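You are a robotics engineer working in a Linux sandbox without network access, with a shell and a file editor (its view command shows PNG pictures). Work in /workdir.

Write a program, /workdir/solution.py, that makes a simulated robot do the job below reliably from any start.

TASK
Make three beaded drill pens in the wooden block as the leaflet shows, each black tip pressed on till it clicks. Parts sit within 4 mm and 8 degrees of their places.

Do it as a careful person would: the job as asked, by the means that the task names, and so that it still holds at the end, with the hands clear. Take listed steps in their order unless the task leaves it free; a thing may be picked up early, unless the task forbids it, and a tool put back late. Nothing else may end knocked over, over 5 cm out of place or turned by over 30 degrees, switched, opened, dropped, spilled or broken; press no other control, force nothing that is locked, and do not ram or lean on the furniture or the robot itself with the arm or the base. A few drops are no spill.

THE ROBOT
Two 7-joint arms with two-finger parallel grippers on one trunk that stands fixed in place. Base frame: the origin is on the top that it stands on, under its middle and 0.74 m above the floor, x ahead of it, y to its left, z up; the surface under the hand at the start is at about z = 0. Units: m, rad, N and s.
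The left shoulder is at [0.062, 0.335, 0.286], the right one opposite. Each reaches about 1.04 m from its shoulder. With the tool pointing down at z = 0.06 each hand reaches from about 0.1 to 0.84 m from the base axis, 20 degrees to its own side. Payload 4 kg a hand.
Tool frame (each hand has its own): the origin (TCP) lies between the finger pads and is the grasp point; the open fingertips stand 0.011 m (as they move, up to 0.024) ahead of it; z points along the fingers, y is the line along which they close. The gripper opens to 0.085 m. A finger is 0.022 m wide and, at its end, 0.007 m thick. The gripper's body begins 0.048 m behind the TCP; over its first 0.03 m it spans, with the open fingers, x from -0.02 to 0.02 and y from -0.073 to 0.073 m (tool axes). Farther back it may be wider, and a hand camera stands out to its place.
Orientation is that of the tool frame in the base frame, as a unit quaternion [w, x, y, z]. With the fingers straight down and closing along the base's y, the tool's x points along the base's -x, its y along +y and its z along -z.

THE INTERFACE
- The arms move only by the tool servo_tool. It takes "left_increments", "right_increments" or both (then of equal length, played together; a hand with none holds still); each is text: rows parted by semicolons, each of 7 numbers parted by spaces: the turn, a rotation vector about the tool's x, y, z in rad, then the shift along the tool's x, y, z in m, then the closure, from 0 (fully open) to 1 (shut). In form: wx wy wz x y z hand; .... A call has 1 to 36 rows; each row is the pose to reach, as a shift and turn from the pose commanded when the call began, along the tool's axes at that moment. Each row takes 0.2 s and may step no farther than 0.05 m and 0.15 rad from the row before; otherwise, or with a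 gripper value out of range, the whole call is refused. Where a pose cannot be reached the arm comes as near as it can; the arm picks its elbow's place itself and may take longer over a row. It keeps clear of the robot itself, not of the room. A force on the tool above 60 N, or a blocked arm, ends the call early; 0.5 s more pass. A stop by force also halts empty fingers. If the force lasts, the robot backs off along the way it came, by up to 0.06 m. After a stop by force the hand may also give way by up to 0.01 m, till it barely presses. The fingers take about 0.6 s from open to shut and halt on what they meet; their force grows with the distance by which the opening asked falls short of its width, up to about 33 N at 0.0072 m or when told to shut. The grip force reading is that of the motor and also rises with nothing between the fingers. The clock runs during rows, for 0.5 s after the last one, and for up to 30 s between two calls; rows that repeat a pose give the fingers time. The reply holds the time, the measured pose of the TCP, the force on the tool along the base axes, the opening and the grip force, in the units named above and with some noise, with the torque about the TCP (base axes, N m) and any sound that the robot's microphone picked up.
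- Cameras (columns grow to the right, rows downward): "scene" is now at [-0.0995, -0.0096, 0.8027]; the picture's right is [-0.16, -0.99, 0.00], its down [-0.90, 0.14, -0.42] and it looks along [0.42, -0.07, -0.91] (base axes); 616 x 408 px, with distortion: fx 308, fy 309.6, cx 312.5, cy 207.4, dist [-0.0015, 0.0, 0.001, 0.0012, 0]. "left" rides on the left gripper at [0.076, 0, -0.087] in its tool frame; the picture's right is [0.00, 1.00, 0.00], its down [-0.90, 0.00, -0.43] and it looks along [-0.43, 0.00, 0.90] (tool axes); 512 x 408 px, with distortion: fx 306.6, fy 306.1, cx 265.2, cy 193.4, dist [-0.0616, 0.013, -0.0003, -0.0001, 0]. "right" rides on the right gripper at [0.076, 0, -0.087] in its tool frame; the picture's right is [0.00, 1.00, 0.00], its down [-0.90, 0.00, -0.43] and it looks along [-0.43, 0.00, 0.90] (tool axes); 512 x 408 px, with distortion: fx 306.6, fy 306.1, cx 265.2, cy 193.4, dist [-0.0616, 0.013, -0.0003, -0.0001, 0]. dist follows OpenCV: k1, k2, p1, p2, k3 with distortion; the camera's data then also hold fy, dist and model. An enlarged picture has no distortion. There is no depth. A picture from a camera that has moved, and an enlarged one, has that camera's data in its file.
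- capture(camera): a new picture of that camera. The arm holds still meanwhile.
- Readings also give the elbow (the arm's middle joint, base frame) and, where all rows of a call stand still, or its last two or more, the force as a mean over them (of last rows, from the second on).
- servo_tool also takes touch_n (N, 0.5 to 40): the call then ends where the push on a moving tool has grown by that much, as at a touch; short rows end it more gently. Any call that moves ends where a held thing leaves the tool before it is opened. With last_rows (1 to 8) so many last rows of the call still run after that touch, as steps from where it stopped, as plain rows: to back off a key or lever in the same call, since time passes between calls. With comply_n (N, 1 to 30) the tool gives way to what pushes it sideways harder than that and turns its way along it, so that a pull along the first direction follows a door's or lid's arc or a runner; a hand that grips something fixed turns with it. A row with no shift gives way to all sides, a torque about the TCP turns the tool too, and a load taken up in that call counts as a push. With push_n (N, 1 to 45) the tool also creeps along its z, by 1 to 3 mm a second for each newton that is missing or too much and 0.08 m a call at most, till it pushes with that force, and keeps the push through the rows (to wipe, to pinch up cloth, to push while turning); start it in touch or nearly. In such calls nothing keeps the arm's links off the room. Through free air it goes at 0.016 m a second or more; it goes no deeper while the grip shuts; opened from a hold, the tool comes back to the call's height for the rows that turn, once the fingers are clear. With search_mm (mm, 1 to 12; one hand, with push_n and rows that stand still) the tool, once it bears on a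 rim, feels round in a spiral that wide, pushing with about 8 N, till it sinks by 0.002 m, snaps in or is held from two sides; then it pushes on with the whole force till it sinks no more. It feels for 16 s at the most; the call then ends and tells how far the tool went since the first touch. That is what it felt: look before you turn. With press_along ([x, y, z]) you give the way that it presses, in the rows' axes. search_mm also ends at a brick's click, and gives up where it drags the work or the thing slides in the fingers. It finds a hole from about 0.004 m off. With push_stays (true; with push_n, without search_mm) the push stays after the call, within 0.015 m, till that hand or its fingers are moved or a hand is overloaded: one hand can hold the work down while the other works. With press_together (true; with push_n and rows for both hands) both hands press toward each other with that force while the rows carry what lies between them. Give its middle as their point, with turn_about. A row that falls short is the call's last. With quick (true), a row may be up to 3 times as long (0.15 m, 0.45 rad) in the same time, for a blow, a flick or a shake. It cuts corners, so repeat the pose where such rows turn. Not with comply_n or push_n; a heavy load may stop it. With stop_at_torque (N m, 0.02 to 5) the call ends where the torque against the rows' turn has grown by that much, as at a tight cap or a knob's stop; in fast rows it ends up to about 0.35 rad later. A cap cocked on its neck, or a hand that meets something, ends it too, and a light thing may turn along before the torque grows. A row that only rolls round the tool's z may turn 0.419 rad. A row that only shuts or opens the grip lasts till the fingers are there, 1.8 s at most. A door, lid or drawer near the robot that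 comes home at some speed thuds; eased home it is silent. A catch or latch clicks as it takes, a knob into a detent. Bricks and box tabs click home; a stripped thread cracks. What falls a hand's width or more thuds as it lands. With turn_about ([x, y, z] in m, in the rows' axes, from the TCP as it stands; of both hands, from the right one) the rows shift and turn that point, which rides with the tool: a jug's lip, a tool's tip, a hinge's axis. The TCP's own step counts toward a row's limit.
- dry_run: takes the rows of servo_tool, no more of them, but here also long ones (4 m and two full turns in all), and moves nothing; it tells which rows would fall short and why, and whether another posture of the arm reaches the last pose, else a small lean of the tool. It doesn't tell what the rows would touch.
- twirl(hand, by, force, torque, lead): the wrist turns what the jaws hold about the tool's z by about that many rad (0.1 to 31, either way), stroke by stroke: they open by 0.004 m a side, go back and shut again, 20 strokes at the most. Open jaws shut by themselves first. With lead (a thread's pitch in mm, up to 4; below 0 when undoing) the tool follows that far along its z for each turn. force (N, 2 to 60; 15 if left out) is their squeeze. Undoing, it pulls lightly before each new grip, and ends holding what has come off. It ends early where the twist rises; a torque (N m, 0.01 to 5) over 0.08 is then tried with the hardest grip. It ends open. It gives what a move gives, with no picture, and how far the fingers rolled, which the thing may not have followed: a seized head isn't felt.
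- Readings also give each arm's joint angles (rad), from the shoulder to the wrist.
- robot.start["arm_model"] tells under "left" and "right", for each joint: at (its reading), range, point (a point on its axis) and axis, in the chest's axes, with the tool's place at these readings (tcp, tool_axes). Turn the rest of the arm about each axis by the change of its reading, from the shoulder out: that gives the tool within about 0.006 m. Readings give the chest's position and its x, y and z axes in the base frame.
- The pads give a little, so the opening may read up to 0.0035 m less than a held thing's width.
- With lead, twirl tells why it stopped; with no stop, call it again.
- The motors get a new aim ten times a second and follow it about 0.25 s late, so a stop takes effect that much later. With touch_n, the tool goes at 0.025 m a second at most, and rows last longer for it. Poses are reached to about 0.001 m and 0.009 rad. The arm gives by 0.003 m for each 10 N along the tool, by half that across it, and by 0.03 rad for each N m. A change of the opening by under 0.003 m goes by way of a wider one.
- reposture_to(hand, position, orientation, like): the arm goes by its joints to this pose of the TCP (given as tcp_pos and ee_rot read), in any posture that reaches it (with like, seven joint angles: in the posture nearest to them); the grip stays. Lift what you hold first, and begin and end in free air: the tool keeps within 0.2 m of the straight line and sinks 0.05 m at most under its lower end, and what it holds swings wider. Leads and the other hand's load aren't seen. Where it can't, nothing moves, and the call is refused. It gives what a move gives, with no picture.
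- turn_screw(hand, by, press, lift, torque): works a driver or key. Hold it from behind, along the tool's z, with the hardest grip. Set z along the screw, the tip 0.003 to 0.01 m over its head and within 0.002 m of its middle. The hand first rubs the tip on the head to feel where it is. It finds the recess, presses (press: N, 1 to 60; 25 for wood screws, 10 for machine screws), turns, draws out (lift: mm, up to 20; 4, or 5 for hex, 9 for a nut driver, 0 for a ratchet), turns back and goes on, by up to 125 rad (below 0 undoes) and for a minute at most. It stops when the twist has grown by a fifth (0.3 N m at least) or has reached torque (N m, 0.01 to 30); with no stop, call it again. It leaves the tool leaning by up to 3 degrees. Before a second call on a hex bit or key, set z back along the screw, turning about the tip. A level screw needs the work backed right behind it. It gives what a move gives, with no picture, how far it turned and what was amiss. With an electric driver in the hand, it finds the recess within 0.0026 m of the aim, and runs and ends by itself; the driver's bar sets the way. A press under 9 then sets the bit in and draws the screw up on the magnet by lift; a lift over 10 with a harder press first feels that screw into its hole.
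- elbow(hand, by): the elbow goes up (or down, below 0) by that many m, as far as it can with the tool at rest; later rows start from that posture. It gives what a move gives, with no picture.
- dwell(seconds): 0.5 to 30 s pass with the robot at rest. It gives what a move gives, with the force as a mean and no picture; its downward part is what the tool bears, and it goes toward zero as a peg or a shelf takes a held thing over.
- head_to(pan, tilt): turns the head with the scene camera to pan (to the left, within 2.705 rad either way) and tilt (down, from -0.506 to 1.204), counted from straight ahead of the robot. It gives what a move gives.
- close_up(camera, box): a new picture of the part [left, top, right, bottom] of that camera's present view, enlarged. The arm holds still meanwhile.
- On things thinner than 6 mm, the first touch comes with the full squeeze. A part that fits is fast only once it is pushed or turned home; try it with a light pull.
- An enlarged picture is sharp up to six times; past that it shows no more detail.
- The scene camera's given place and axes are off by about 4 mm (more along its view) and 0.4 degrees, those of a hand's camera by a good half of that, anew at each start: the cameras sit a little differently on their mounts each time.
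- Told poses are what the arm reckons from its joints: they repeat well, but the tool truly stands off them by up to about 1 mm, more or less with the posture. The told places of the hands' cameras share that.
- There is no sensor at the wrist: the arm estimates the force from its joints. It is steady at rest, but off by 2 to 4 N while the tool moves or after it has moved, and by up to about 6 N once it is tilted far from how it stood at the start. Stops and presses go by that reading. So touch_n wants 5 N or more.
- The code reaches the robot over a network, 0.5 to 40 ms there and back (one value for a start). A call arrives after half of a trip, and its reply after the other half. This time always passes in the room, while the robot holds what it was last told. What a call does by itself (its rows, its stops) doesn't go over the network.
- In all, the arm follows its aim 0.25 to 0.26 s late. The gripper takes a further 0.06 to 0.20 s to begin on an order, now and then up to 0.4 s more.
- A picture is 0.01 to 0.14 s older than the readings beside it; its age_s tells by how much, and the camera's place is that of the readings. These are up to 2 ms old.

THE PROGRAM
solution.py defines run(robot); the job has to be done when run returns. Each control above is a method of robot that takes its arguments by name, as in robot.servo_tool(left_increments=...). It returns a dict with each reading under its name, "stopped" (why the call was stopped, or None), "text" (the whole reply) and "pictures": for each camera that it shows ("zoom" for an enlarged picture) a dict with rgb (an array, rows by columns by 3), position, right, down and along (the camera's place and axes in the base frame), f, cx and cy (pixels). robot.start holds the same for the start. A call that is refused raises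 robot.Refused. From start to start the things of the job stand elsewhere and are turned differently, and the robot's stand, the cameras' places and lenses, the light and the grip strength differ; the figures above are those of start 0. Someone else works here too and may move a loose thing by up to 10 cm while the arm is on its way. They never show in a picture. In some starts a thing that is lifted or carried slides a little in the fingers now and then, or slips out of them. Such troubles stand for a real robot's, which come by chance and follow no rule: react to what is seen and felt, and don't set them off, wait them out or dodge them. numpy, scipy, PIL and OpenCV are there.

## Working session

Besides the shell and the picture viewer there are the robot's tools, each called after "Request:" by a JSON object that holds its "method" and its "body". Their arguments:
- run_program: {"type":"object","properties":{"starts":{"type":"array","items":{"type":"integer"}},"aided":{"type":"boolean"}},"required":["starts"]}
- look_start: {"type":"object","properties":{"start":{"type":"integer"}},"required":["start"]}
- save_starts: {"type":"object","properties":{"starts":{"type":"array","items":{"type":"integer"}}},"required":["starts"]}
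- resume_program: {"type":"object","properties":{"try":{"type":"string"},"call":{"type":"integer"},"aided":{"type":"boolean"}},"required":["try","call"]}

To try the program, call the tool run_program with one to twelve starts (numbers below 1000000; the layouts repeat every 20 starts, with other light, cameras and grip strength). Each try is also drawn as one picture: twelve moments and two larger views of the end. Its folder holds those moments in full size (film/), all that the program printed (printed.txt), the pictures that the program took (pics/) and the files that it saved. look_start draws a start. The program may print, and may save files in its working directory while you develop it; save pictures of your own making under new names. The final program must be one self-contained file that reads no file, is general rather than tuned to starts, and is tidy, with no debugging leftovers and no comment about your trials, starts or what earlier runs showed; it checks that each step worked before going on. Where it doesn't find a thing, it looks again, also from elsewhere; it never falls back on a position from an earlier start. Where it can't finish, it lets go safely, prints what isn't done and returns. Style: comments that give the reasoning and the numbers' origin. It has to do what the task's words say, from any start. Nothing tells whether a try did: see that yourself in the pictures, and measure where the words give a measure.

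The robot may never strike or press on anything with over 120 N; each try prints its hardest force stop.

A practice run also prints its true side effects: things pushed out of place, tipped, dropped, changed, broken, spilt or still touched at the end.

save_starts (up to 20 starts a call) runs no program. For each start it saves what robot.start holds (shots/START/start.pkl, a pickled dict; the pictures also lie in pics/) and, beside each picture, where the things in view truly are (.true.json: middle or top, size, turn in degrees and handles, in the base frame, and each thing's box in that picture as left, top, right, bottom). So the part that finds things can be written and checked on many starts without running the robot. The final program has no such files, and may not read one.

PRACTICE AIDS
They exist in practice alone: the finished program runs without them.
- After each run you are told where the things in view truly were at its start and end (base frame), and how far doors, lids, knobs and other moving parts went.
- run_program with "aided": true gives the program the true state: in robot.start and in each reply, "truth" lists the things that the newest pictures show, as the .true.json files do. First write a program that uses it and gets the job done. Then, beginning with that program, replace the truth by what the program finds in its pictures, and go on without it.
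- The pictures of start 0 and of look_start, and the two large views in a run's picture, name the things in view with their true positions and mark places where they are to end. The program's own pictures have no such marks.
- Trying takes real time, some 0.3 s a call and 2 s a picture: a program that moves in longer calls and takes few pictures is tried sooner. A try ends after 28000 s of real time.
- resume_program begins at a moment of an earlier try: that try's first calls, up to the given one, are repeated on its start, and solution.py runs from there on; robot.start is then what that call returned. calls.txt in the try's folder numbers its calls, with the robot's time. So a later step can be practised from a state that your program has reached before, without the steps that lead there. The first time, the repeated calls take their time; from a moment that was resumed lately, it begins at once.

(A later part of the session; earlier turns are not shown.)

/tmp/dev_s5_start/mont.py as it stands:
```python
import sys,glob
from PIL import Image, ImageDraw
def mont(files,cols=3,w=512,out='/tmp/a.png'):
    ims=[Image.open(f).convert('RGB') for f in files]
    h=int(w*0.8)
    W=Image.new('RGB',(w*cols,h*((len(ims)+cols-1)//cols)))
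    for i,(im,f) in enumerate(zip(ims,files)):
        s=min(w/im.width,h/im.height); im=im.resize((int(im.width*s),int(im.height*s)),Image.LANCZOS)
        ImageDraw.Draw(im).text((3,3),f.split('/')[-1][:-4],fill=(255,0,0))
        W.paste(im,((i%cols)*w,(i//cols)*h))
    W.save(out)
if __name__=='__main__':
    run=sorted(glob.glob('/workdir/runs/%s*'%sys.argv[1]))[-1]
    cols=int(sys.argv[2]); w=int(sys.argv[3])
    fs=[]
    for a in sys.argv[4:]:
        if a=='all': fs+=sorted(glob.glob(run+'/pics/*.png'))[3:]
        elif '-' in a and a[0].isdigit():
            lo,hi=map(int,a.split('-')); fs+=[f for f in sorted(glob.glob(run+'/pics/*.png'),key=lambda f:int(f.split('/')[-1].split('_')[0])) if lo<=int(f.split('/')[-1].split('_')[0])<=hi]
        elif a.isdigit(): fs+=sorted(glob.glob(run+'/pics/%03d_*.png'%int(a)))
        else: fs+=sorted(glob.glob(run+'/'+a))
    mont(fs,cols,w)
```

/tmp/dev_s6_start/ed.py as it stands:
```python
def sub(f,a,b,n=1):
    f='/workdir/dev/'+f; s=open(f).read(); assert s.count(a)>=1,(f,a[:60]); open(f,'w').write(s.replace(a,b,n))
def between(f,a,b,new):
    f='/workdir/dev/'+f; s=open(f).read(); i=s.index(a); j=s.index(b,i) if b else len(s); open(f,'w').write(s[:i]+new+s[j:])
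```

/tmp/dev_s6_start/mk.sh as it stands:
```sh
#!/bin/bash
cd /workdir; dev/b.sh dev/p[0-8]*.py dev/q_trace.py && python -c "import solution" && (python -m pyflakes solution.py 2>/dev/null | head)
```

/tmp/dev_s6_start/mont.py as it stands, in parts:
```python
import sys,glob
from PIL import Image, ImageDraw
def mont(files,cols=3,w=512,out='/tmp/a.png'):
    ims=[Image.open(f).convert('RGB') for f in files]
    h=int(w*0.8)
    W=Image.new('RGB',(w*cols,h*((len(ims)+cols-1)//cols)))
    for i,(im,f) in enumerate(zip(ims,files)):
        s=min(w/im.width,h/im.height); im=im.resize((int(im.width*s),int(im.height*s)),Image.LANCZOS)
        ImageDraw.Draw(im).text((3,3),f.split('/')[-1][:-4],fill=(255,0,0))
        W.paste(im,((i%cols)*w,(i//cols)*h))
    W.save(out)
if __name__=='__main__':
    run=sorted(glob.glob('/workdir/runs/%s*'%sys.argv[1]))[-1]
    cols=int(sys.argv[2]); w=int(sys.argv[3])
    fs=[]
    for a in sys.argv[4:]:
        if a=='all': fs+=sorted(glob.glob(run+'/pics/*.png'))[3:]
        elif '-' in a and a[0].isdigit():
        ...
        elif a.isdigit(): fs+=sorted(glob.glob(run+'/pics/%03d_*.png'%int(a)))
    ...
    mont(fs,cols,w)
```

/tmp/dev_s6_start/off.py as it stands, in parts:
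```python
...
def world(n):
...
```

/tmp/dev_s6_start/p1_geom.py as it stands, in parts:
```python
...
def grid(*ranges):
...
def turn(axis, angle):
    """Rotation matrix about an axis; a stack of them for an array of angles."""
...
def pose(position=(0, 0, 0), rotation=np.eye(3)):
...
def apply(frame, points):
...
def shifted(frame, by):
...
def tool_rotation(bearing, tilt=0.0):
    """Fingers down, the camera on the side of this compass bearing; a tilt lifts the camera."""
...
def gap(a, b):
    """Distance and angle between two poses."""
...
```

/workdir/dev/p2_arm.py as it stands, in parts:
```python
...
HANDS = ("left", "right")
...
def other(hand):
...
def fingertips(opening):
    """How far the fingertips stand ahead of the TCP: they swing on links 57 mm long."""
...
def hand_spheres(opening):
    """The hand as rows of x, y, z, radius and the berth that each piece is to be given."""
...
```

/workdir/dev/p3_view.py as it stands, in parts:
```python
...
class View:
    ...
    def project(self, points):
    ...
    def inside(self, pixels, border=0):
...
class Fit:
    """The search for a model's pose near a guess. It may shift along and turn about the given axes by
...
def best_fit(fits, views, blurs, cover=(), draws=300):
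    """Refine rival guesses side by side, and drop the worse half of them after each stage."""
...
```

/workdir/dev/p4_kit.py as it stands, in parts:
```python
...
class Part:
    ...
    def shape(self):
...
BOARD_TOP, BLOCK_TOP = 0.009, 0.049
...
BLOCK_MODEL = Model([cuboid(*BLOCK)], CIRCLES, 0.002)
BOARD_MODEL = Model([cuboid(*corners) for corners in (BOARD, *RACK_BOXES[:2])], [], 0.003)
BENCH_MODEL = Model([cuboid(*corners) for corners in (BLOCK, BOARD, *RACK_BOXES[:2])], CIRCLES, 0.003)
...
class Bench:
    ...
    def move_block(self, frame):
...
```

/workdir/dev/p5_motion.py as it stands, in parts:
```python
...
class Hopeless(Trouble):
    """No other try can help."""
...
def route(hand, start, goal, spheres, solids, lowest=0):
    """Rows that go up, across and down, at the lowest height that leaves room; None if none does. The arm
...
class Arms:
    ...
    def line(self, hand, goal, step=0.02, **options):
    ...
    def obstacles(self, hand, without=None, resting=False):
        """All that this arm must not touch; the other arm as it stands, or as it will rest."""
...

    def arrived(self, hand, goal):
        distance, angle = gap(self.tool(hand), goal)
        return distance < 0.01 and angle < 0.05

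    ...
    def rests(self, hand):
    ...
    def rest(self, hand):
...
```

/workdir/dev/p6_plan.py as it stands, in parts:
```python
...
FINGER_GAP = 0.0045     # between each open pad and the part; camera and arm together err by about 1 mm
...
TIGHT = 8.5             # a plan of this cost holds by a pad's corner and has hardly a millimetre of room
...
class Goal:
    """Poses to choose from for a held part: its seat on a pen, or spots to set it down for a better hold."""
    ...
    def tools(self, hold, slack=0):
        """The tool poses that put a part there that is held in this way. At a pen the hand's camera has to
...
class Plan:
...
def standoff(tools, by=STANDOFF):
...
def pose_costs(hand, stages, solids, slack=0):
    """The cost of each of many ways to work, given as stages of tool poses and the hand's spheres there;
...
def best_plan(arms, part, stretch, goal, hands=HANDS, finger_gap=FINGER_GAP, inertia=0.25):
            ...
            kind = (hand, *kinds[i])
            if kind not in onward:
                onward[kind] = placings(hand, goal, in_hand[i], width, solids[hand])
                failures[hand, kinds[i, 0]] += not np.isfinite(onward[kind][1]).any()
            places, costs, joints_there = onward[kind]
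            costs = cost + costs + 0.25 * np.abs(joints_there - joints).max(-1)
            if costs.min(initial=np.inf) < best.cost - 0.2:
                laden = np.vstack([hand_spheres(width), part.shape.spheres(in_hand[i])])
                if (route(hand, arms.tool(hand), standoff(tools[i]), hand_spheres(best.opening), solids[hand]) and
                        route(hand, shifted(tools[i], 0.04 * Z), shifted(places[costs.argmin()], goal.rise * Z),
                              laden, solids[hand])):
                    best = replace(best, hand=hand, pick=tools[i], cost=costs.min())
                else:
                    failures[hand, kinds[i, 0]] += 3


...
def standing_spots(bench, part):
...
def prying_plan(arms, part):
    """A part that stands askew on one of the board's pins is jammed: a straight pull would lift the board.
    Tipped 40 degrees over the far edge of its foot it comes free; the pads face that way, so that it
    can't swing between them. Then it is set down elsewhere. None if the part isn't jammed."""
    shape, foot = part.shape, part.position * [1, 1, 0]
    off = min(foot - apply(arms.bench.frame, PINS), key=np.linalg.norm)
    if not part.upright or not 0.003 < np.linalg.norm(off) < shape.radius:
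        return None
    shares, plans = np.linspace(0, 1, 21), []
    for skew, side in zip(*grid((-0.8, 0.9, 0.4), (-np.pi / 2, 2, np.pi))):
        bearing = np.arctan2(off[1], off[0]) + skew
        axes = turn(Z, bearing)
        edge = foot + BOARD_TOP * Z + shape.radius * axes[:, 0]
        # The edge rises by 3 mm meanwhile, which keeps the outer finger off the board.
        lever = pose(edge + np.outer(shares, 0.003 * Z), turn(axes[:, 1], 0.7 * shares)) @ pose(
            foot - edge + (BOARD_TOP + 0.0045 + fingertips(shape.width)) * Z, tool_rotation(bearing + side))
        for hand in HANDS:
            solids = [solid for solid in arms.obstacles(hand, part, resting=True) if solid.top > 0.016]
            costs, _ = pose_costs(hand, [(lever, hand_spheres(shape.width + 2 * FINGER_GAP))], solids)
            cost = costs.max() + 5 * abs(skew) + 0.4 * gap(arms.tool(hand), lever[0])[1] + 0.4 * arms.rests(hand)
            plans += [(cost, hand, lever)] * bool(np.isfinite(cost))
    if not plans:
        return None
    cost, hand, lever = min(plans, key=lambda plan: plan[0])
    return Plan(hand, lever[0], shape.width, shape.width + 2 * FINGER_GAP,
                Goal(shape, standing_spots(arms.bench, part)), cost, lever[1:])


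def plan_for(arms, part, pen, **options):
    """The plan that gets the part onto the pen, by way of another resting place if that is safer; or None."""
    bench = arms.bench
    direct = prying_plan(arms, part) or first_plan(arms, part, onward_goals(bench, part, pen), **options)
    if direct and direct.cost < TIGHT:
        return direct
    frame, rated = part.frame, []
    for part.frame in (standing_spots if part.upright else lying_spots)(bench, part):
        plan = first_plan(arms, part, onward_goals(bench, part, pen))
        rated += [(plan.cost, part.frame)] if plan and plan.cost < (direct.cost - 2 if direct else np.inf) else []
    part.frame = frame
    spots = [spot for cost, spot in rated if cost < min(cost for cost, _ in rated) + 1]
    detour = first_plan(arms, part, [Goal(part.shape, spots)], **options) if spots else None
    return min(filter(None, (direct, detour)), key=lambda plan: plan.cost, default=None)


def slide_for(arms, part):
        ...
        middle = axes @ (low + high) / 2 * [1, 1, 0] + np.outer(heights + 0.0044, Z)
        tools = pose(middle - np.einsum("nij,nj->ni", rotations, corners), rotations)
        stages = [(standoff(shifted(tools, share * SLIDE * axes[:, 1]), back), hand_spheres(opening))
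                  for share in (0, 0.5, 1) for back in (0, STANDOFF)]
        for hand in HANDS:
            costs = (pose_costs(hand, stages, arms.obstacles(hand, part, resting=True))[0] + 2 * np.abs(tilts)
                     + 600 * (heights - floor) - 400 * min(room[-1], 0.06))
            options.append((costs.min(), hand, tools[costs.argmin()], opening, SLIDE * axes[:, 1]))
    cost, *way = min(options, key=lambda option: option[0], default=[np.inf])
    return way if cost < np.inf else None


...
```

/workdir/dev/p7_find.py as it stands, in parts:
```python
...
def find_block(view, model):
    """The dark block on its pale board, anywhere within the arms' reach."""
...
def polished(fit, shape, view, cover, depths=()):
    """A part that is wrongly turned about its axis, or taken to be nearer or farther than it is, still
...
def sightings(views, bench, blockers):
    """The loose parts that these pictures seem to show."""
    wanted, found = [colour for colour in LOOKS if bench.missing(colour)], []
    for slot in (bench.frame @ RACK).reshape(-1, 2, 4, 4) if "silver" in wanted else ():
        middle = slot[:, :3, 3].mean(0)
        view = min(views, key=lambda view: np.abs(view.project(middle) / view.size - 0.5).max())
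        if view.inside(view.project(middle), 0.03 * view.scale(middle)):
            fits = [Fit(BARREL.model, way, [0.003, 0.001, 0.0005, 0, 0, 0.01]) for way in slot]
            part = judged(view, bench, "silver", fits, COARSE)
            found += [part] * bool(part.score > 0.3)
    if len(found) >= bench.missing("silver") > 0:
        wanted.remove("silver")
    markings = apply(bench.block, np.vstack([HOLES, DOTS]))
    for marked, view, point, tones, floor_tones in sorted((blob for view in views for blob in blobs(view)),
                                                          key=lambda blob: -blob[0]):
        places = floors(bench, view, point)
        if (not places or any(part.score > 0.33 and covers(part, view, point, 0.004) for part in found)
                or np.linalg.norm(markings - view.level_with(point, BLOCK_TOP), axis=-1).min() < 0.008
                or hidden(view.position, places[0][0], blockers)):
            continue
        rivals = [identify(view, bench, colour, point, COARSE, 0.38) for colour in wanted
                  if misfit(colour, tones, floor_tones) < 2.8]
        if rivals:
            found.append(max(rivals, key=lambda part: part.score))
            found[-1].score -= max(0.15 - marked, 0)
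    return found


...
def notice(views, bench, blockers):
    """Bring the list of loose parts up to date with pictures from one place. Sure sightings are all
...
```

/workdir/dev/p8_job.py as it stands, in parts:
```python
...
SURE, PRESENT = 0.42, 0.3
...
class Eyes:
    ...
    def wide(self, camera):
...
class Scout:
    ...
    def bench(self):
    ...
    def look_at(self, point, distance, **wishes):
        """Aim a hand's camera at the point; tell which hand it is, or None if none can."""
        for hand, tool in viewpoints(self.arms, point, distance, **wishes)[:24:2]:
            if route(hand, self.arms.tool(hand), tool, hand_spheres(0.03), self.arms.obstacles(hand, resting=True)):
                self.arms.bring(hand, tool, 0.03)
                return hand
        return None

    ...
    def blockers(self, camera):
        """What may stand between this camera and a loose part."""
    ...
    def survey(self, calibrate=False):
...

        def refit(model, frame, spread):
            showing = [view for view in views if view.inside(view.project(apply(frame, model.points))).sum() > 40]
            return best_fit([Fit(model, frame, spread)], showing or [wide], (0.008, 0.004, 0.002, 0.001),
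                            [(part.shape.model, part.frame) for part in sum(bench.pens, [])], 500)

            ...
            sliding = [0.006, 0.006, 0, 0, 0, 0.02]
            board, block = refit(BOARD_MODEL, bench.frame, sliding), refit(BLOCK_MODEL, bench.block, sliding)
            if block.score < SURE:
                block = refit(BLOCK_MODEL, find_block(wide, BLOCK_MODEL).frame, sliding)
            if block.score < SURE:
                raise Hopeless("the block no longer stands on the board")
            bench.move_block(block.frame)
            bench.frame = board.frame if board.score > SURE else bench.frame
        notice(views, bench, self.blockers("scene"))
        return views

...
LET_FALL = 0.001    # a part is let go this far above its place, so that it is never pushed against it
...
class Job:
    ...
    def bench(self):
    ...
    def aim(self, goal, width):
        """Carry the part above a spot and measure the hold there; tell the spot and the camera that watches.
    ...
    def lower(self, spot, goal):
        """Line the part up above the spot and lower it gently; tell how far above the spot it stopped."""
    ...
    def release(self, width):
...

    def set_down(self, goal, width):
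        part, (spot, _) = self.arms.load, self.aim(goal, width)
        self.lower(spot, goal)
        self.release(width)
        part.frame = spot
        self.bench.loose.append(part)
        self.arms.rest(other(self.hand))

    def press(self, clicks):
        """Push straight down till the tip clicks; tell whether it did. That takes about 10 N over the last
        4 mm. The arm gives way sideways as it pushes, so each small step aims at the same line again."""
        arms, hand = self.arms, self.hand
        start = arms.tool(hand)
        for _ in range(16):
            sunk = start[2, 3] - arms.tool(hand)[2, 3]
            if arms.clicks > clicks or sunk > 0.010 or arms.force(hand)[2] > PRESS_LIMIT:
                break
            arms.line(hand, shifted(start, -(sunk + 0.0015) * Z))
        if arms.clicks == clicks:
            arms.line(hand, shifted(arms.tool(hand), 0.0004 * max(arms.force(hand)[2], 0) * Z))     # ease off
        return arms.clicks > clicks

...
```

View /tmp/a.png

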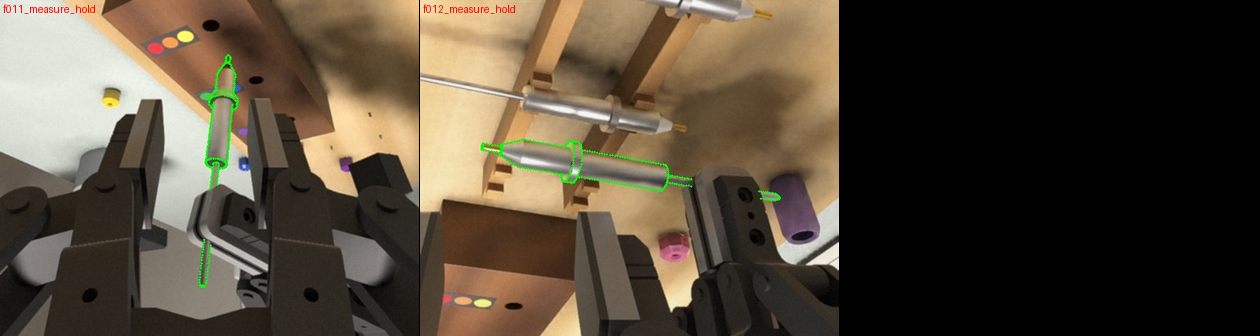

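```bash
cd /workdir; for r in 22 23 24 26 27 29 32 33 35 38; do echo -n "$r: "; grep -m2 notice runs/016_start$r/trace.txt | grep -o "sil\[[^ ]*" | tr '\n' ' '; echo; done; python dev/mont.py 016_start26 2 616 'f004*' 'f007*'
```

```text
22: sil[237,425,34]L:0.46 sil[236,305,34]L:0.43 sil[236,365,34]L:0.43 sil[279,313,16]L:0.45 sil[222,393,16]L:0.38 
23: sil[286,226,34]L:0.44 sil[286,165,34]L:0.43 sil[285,105,34]L:0.41 
24: sil[288,254,34]L:0.44 sil[288,375,34]L:0.44 sil[288,315,34]L:0.40 
26: sil[238,305,34]L:0.46 sil[237,365,34]L:0.38 sil[237,425,34]L:0.32 sil[238,306,34]L:0.44 sil[247,312,17]L:0.37 sil[455,-1,6]L:0.35 
27: sil[286,205,34]L:0.53 sil[287,325,34]L:0.51 sil[287,265,34]L:0.50 
29: sil[286,275,34]L:0.49 sil[286,215,34]L:0.48 sil[286,154,34]L:0.47 
32: sil[288,305,34]L:0.43 sil[287,365,33]L:0.42 sil[288,425,34]L:0.39 
33: sil[287,315,34]L:0.44 sil[287,255,34]L:0.41 sil[287,376,34]L:0.41 
35: sil[237,305,33]L:0.48 sil[238,425,34]L:0.46 sil[237,365,34]L:0.46 
38: sil[237,315,34]L:0.48 sil[238,375,34]L:0.45 sil[237,255,34]L:0.43 sil[237,315,34]L:0.47 sil[238,375,34]L:0.45 
```

View /workdir/runs/016_start26/film.png

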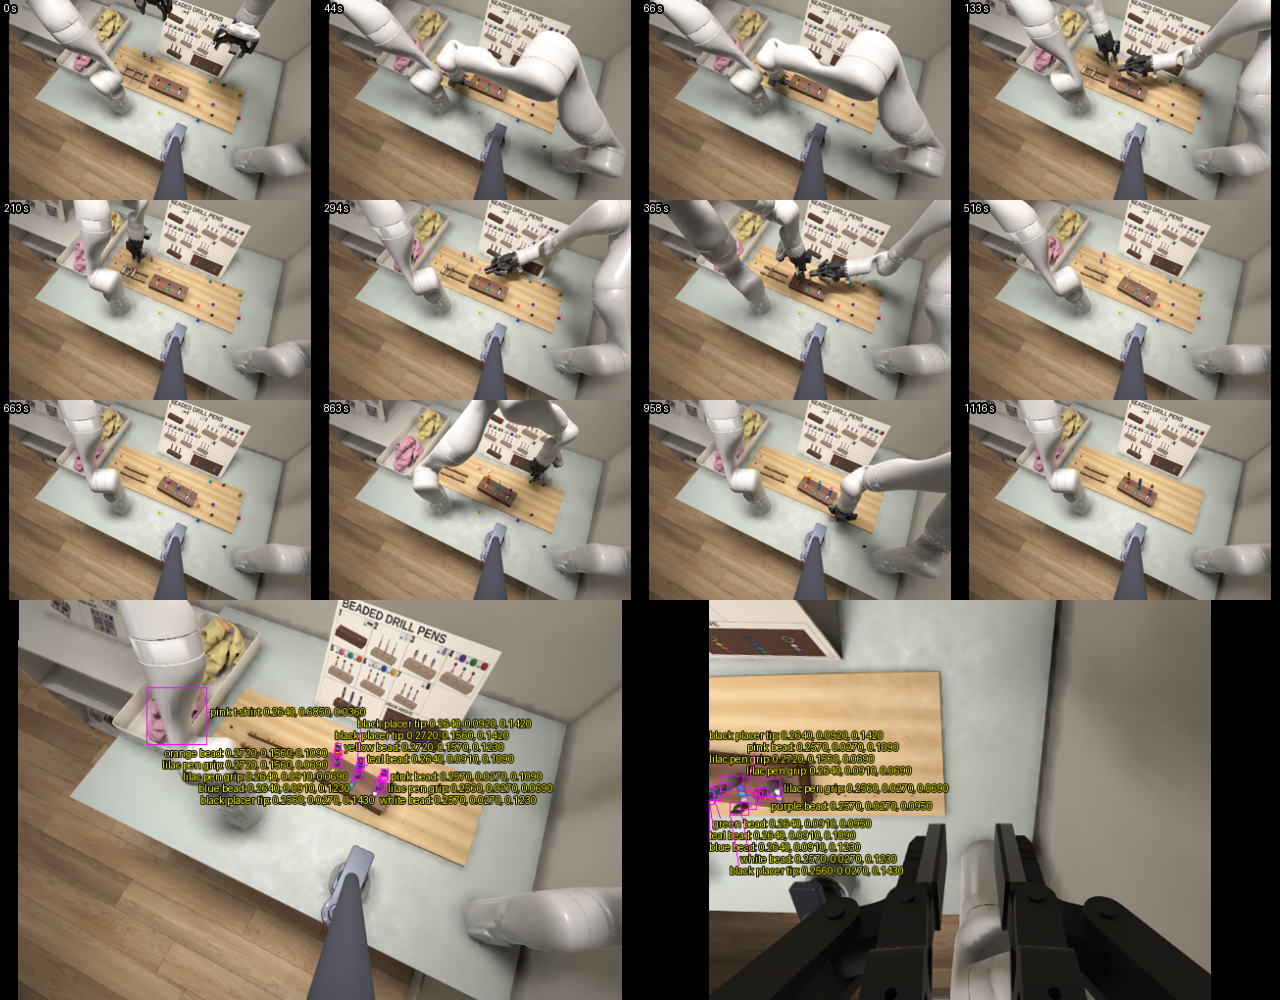

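```bash
cd /workdir; cat > /tmp/e5.py <<'E'
exec(open('/workdir/dev/ed.py').read())
sub('p7_find.py','''            found += [part] * bool(part.score > 0.3)
''','''            part.score += 0.12      # two guesses match by chance far less than a free search does
            found += [part] * bool(part.score > 0.39)
''')
sub('p5_motion.py','''    def arrived(self''','''    def has_way(self, hand, goal, opening):
        """Whether the empty hand can get there once the other arm rests."""
        return bool(route(hand, self.tool(hand), goal, hand_spheres(opening), self.obstacles(hand, resting=True)))

    def arrived(self''')
sub('p8_job.py','''            if route(hand, self.arms.tool(hand), tool, hand_spheres(0.03), self.arms.obstacles(hand, resting=True)):
''','''            if self.arms.has_way(hand, tool, 0.03):
''')
sub('p6_plan.py','''                if (route(hand, arms.tool(hand), standoff(tools[i]), hand_spheres(best.opening), solids[hand]) and
                        route(hand, shifted(tools[i], 0.04 * Z), shifted(places[costs.argmin()], goal.rise * Z),
                              laden, solids[hand])):
''','''                above = shifted(places[costs.argmin()], goal.rise * Z)
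                if (arms.has_way(hand, standoff(tools[i]), best.opening)
                        and route(hand, shifted(tools[i], 0.04 * Z), above, laden, solids[hand])):
''')
sub('p6_plan.py','''    cost, *way = min(options, key=lambda option: option[0], default=[np.inf])
    return way if cost < np.inf else None
''','''    return next(((hand, tool, opening, shift)
                 for cost, hand, tool, opening, shift in sorted(options, key=lambda option: option[0])
                 if cost < np.inf and arms.has_way(hand, standoff(tool), opening)), None)
''')
between('p6_plan.py','    shares, plans = np.linspace','def plan_for(','''    opening, goal = shape.width + 2 * FINGER_GAP, Goal(shape, standing_spots(arms.bench, part))
    shares, plans = np.linspace(0, 1, 21), []
    for skew, side in zip(*grid((-0.8, 0.9, 0.4), (-np.pi / 2, 2, np.pi))):
        bearing = np.arctan2(off[1], off[0]) + skew
        axes = turn(Z, bearing)
        edge = foot + BOARD_TOP * Z + shape.radius * axes[:, 0]
        # The edge rises by 3 mm meanwhile, which keeps the outer finger off the board.
        lever = pose(edge + np.outer(shares, 0.003 * Z), turn(axes[:, 1], 0.7 * shares)) @ pose(
            foot - edge + (BOARD_TOP + 0.0045 + fingertips(shape.width)) * Z, tool_rotation(bearing + side))
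        for hand in HANDS:
            solids = [solid for solid in arms.obstacles(hand, part, resting=True) if solid.top > 0.016]
            cost = (pose_costs(hand, [(lever, hand_spheres(opening))], solids)[0].max() + 5 * abs(skew)
                    + 0.4 * gap(arms.tool(hand), lever[0])[1] + 0.4 * arms.rests(hand))
            plans.append(Plan(hand, lever[0], shape.width, opening, goal, cost, lever[1:]))
    return next((plan for plan in sorted(plans, key=lambda plan: plan.cost)
                 if plan.cost < np.inf and arms.has_way(plan.hand, standoff(plan.pick), opening)), None)


''')
between('p8_job.py','        def refit(','        notice(views, bench, self.blockers("scene"))','''        def refit(model, frames, spread):
            showing = [view for view in views if view.inside(view.project(apply(frames[0], model.points))).sum() > 40]
            return best_fit([Fit(model, frame, spread) for frame in frames], showing or [wide],
                            (0.008, 0.004, 0.002, 0.001),
                            [(part.shape.model, part.frame) for part in sum(bench.pens, [])], 500)

        if calibrate:
            fit = refit(BENCH_MODEL, [bench.frame], [0.006, 0.006, 0.005, 0.007, 0.007, 0.007])
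            true = bench.frame @ np.linalg.inv(fit.frame) @ wide.frame if fit.score > SURE else wide.frame
            self.eyes.corrections["scene"] = np.linalg.inv(wide.told) @ true
            for view in views:
                view.frame = true
        else:
            sliding = [0.006, 0.006, 0, 0, 0, 0.02]
            block = refit(BLOCK_MODEL, [bench.block], sliding)
            if block.score < SURE:
                block = refit(BLOCK_MODEL, [find_block(wide, BLOCK_MODEL).frame], sliding)
            if block.score < SURE:
                raise Hopeless("the block no longer stands on the board")
            # The block has slid on the board, or the board has taken it along.
            board = refit(BOARD_MODEL, [bench.frame, block.frame @ np.linalg.inv(bench.block) @ bench.frame], sliding)
            bench.move_block(block.frame)
            bench.frame = board.frame if board.score > SURE else bench.frame
''')
between('p8_job.py','    def set_down(','    def press(','''    def set_down(self, goal, width):
        """If the part meets something on its way down, it is taken to another of the spots."""
        arms, part = self.arms, self.arms.load
        for last in (False, False, True):
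            spot, _ = self.aim(goal, width)
            others = goal.spots[gap(goal.spots, spot)[0] > 0.045]
            if self.lower(spot, goal) < LET_FALL + goal.fall + 0.003 or last or not len(others):
                break
            arms.line(self.hand, shifted(arms.tool(self.hand), goal.rise * Z), 0.005)
            goal.spots = others
        self.release(width)
        part.frame = spot
        self.bench.loose.append(part)
        arms.rest(other(self.hand))

''')
E
python /tmp/e5.py; dev/mk.sh; OMP_NUM_THREADS=1 timeout 500 python dev/tplan.py 2 13 | cut -c1-900
```

```text
2 13s <0.4>; sil r 5.4 w3 t25/75 (-0,6); NOWATCH0; sil r 1.3 w3 t11/7 (-0,10) ->LAY 3s; <0.6>; sil r 6.0 w3 t18/80 (4,5); NOWATCH0; sil r 2.7 w3 t21/7 (0,10) ->LAY 5s; <0.4>; sil r 3.2 w3 t11/80 (-0,7)
13 32s <0.4>; sil r 3.7 w3 t10/80 (-0,6); <0.5>; sil r 4.8 w3 t28/70 (-0,5); <0.5>; sil r 4.3 w3 t22/80 (0,6); lil r 3.1 t30/30 (-2,2); lil l 4.2 t37/5 (-2,5) ->LAY 10s; lil l 5.1 t30/60 (2,1); blu r 2.2 t0/0 (2,3) ->LAY 13s; blu r 6.2 t50/40 (-6,4)
```

```bash
cd /workdir; cat > /tmp/e6.py <<'E'
exec(open('/workdir/dev/ed.py').read())
sub('p6_plan.py','    if direct and direct.cost < TIGHT:','    if direct and (direct.cost < TIGHT or len(direct.lever)):')
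E
python /tmp/e6.py; cat > /tmp/t.py <<'E'
exec(open('/workdir/dev/off.py').read())
arms=world(2); b=arms.bench
p=Part('black',pose([0.3253,-0.0718,0.021])); b.loose=[p]
t=time.time(); pl=plan_for(arms,p,0); print(pl.hand,pl.cost,pl.pick,pl.lever[-1],time.time()-t)
E
OMP_NUM_THREADS=1 python /tmp/t.py; dev/mk.sh
```

```text
left 0.8973584459978695 [[ 0.322  0.947  0.     0.325]
 [ 0.947 -0.322  0.    -0.072]
 [ 0.     0.    -1.     0.038]
 [ 0.     0.     0.     1.   ]] [[ 0.322  0.724 -0.61   0.344]
 [ 0.947 -0.246  0.207 -0.078]
 [-0.    -0.644 -0.765  0.038]
 [ 0.     0.     0.     1.   ]] 0.06647682189941406
```

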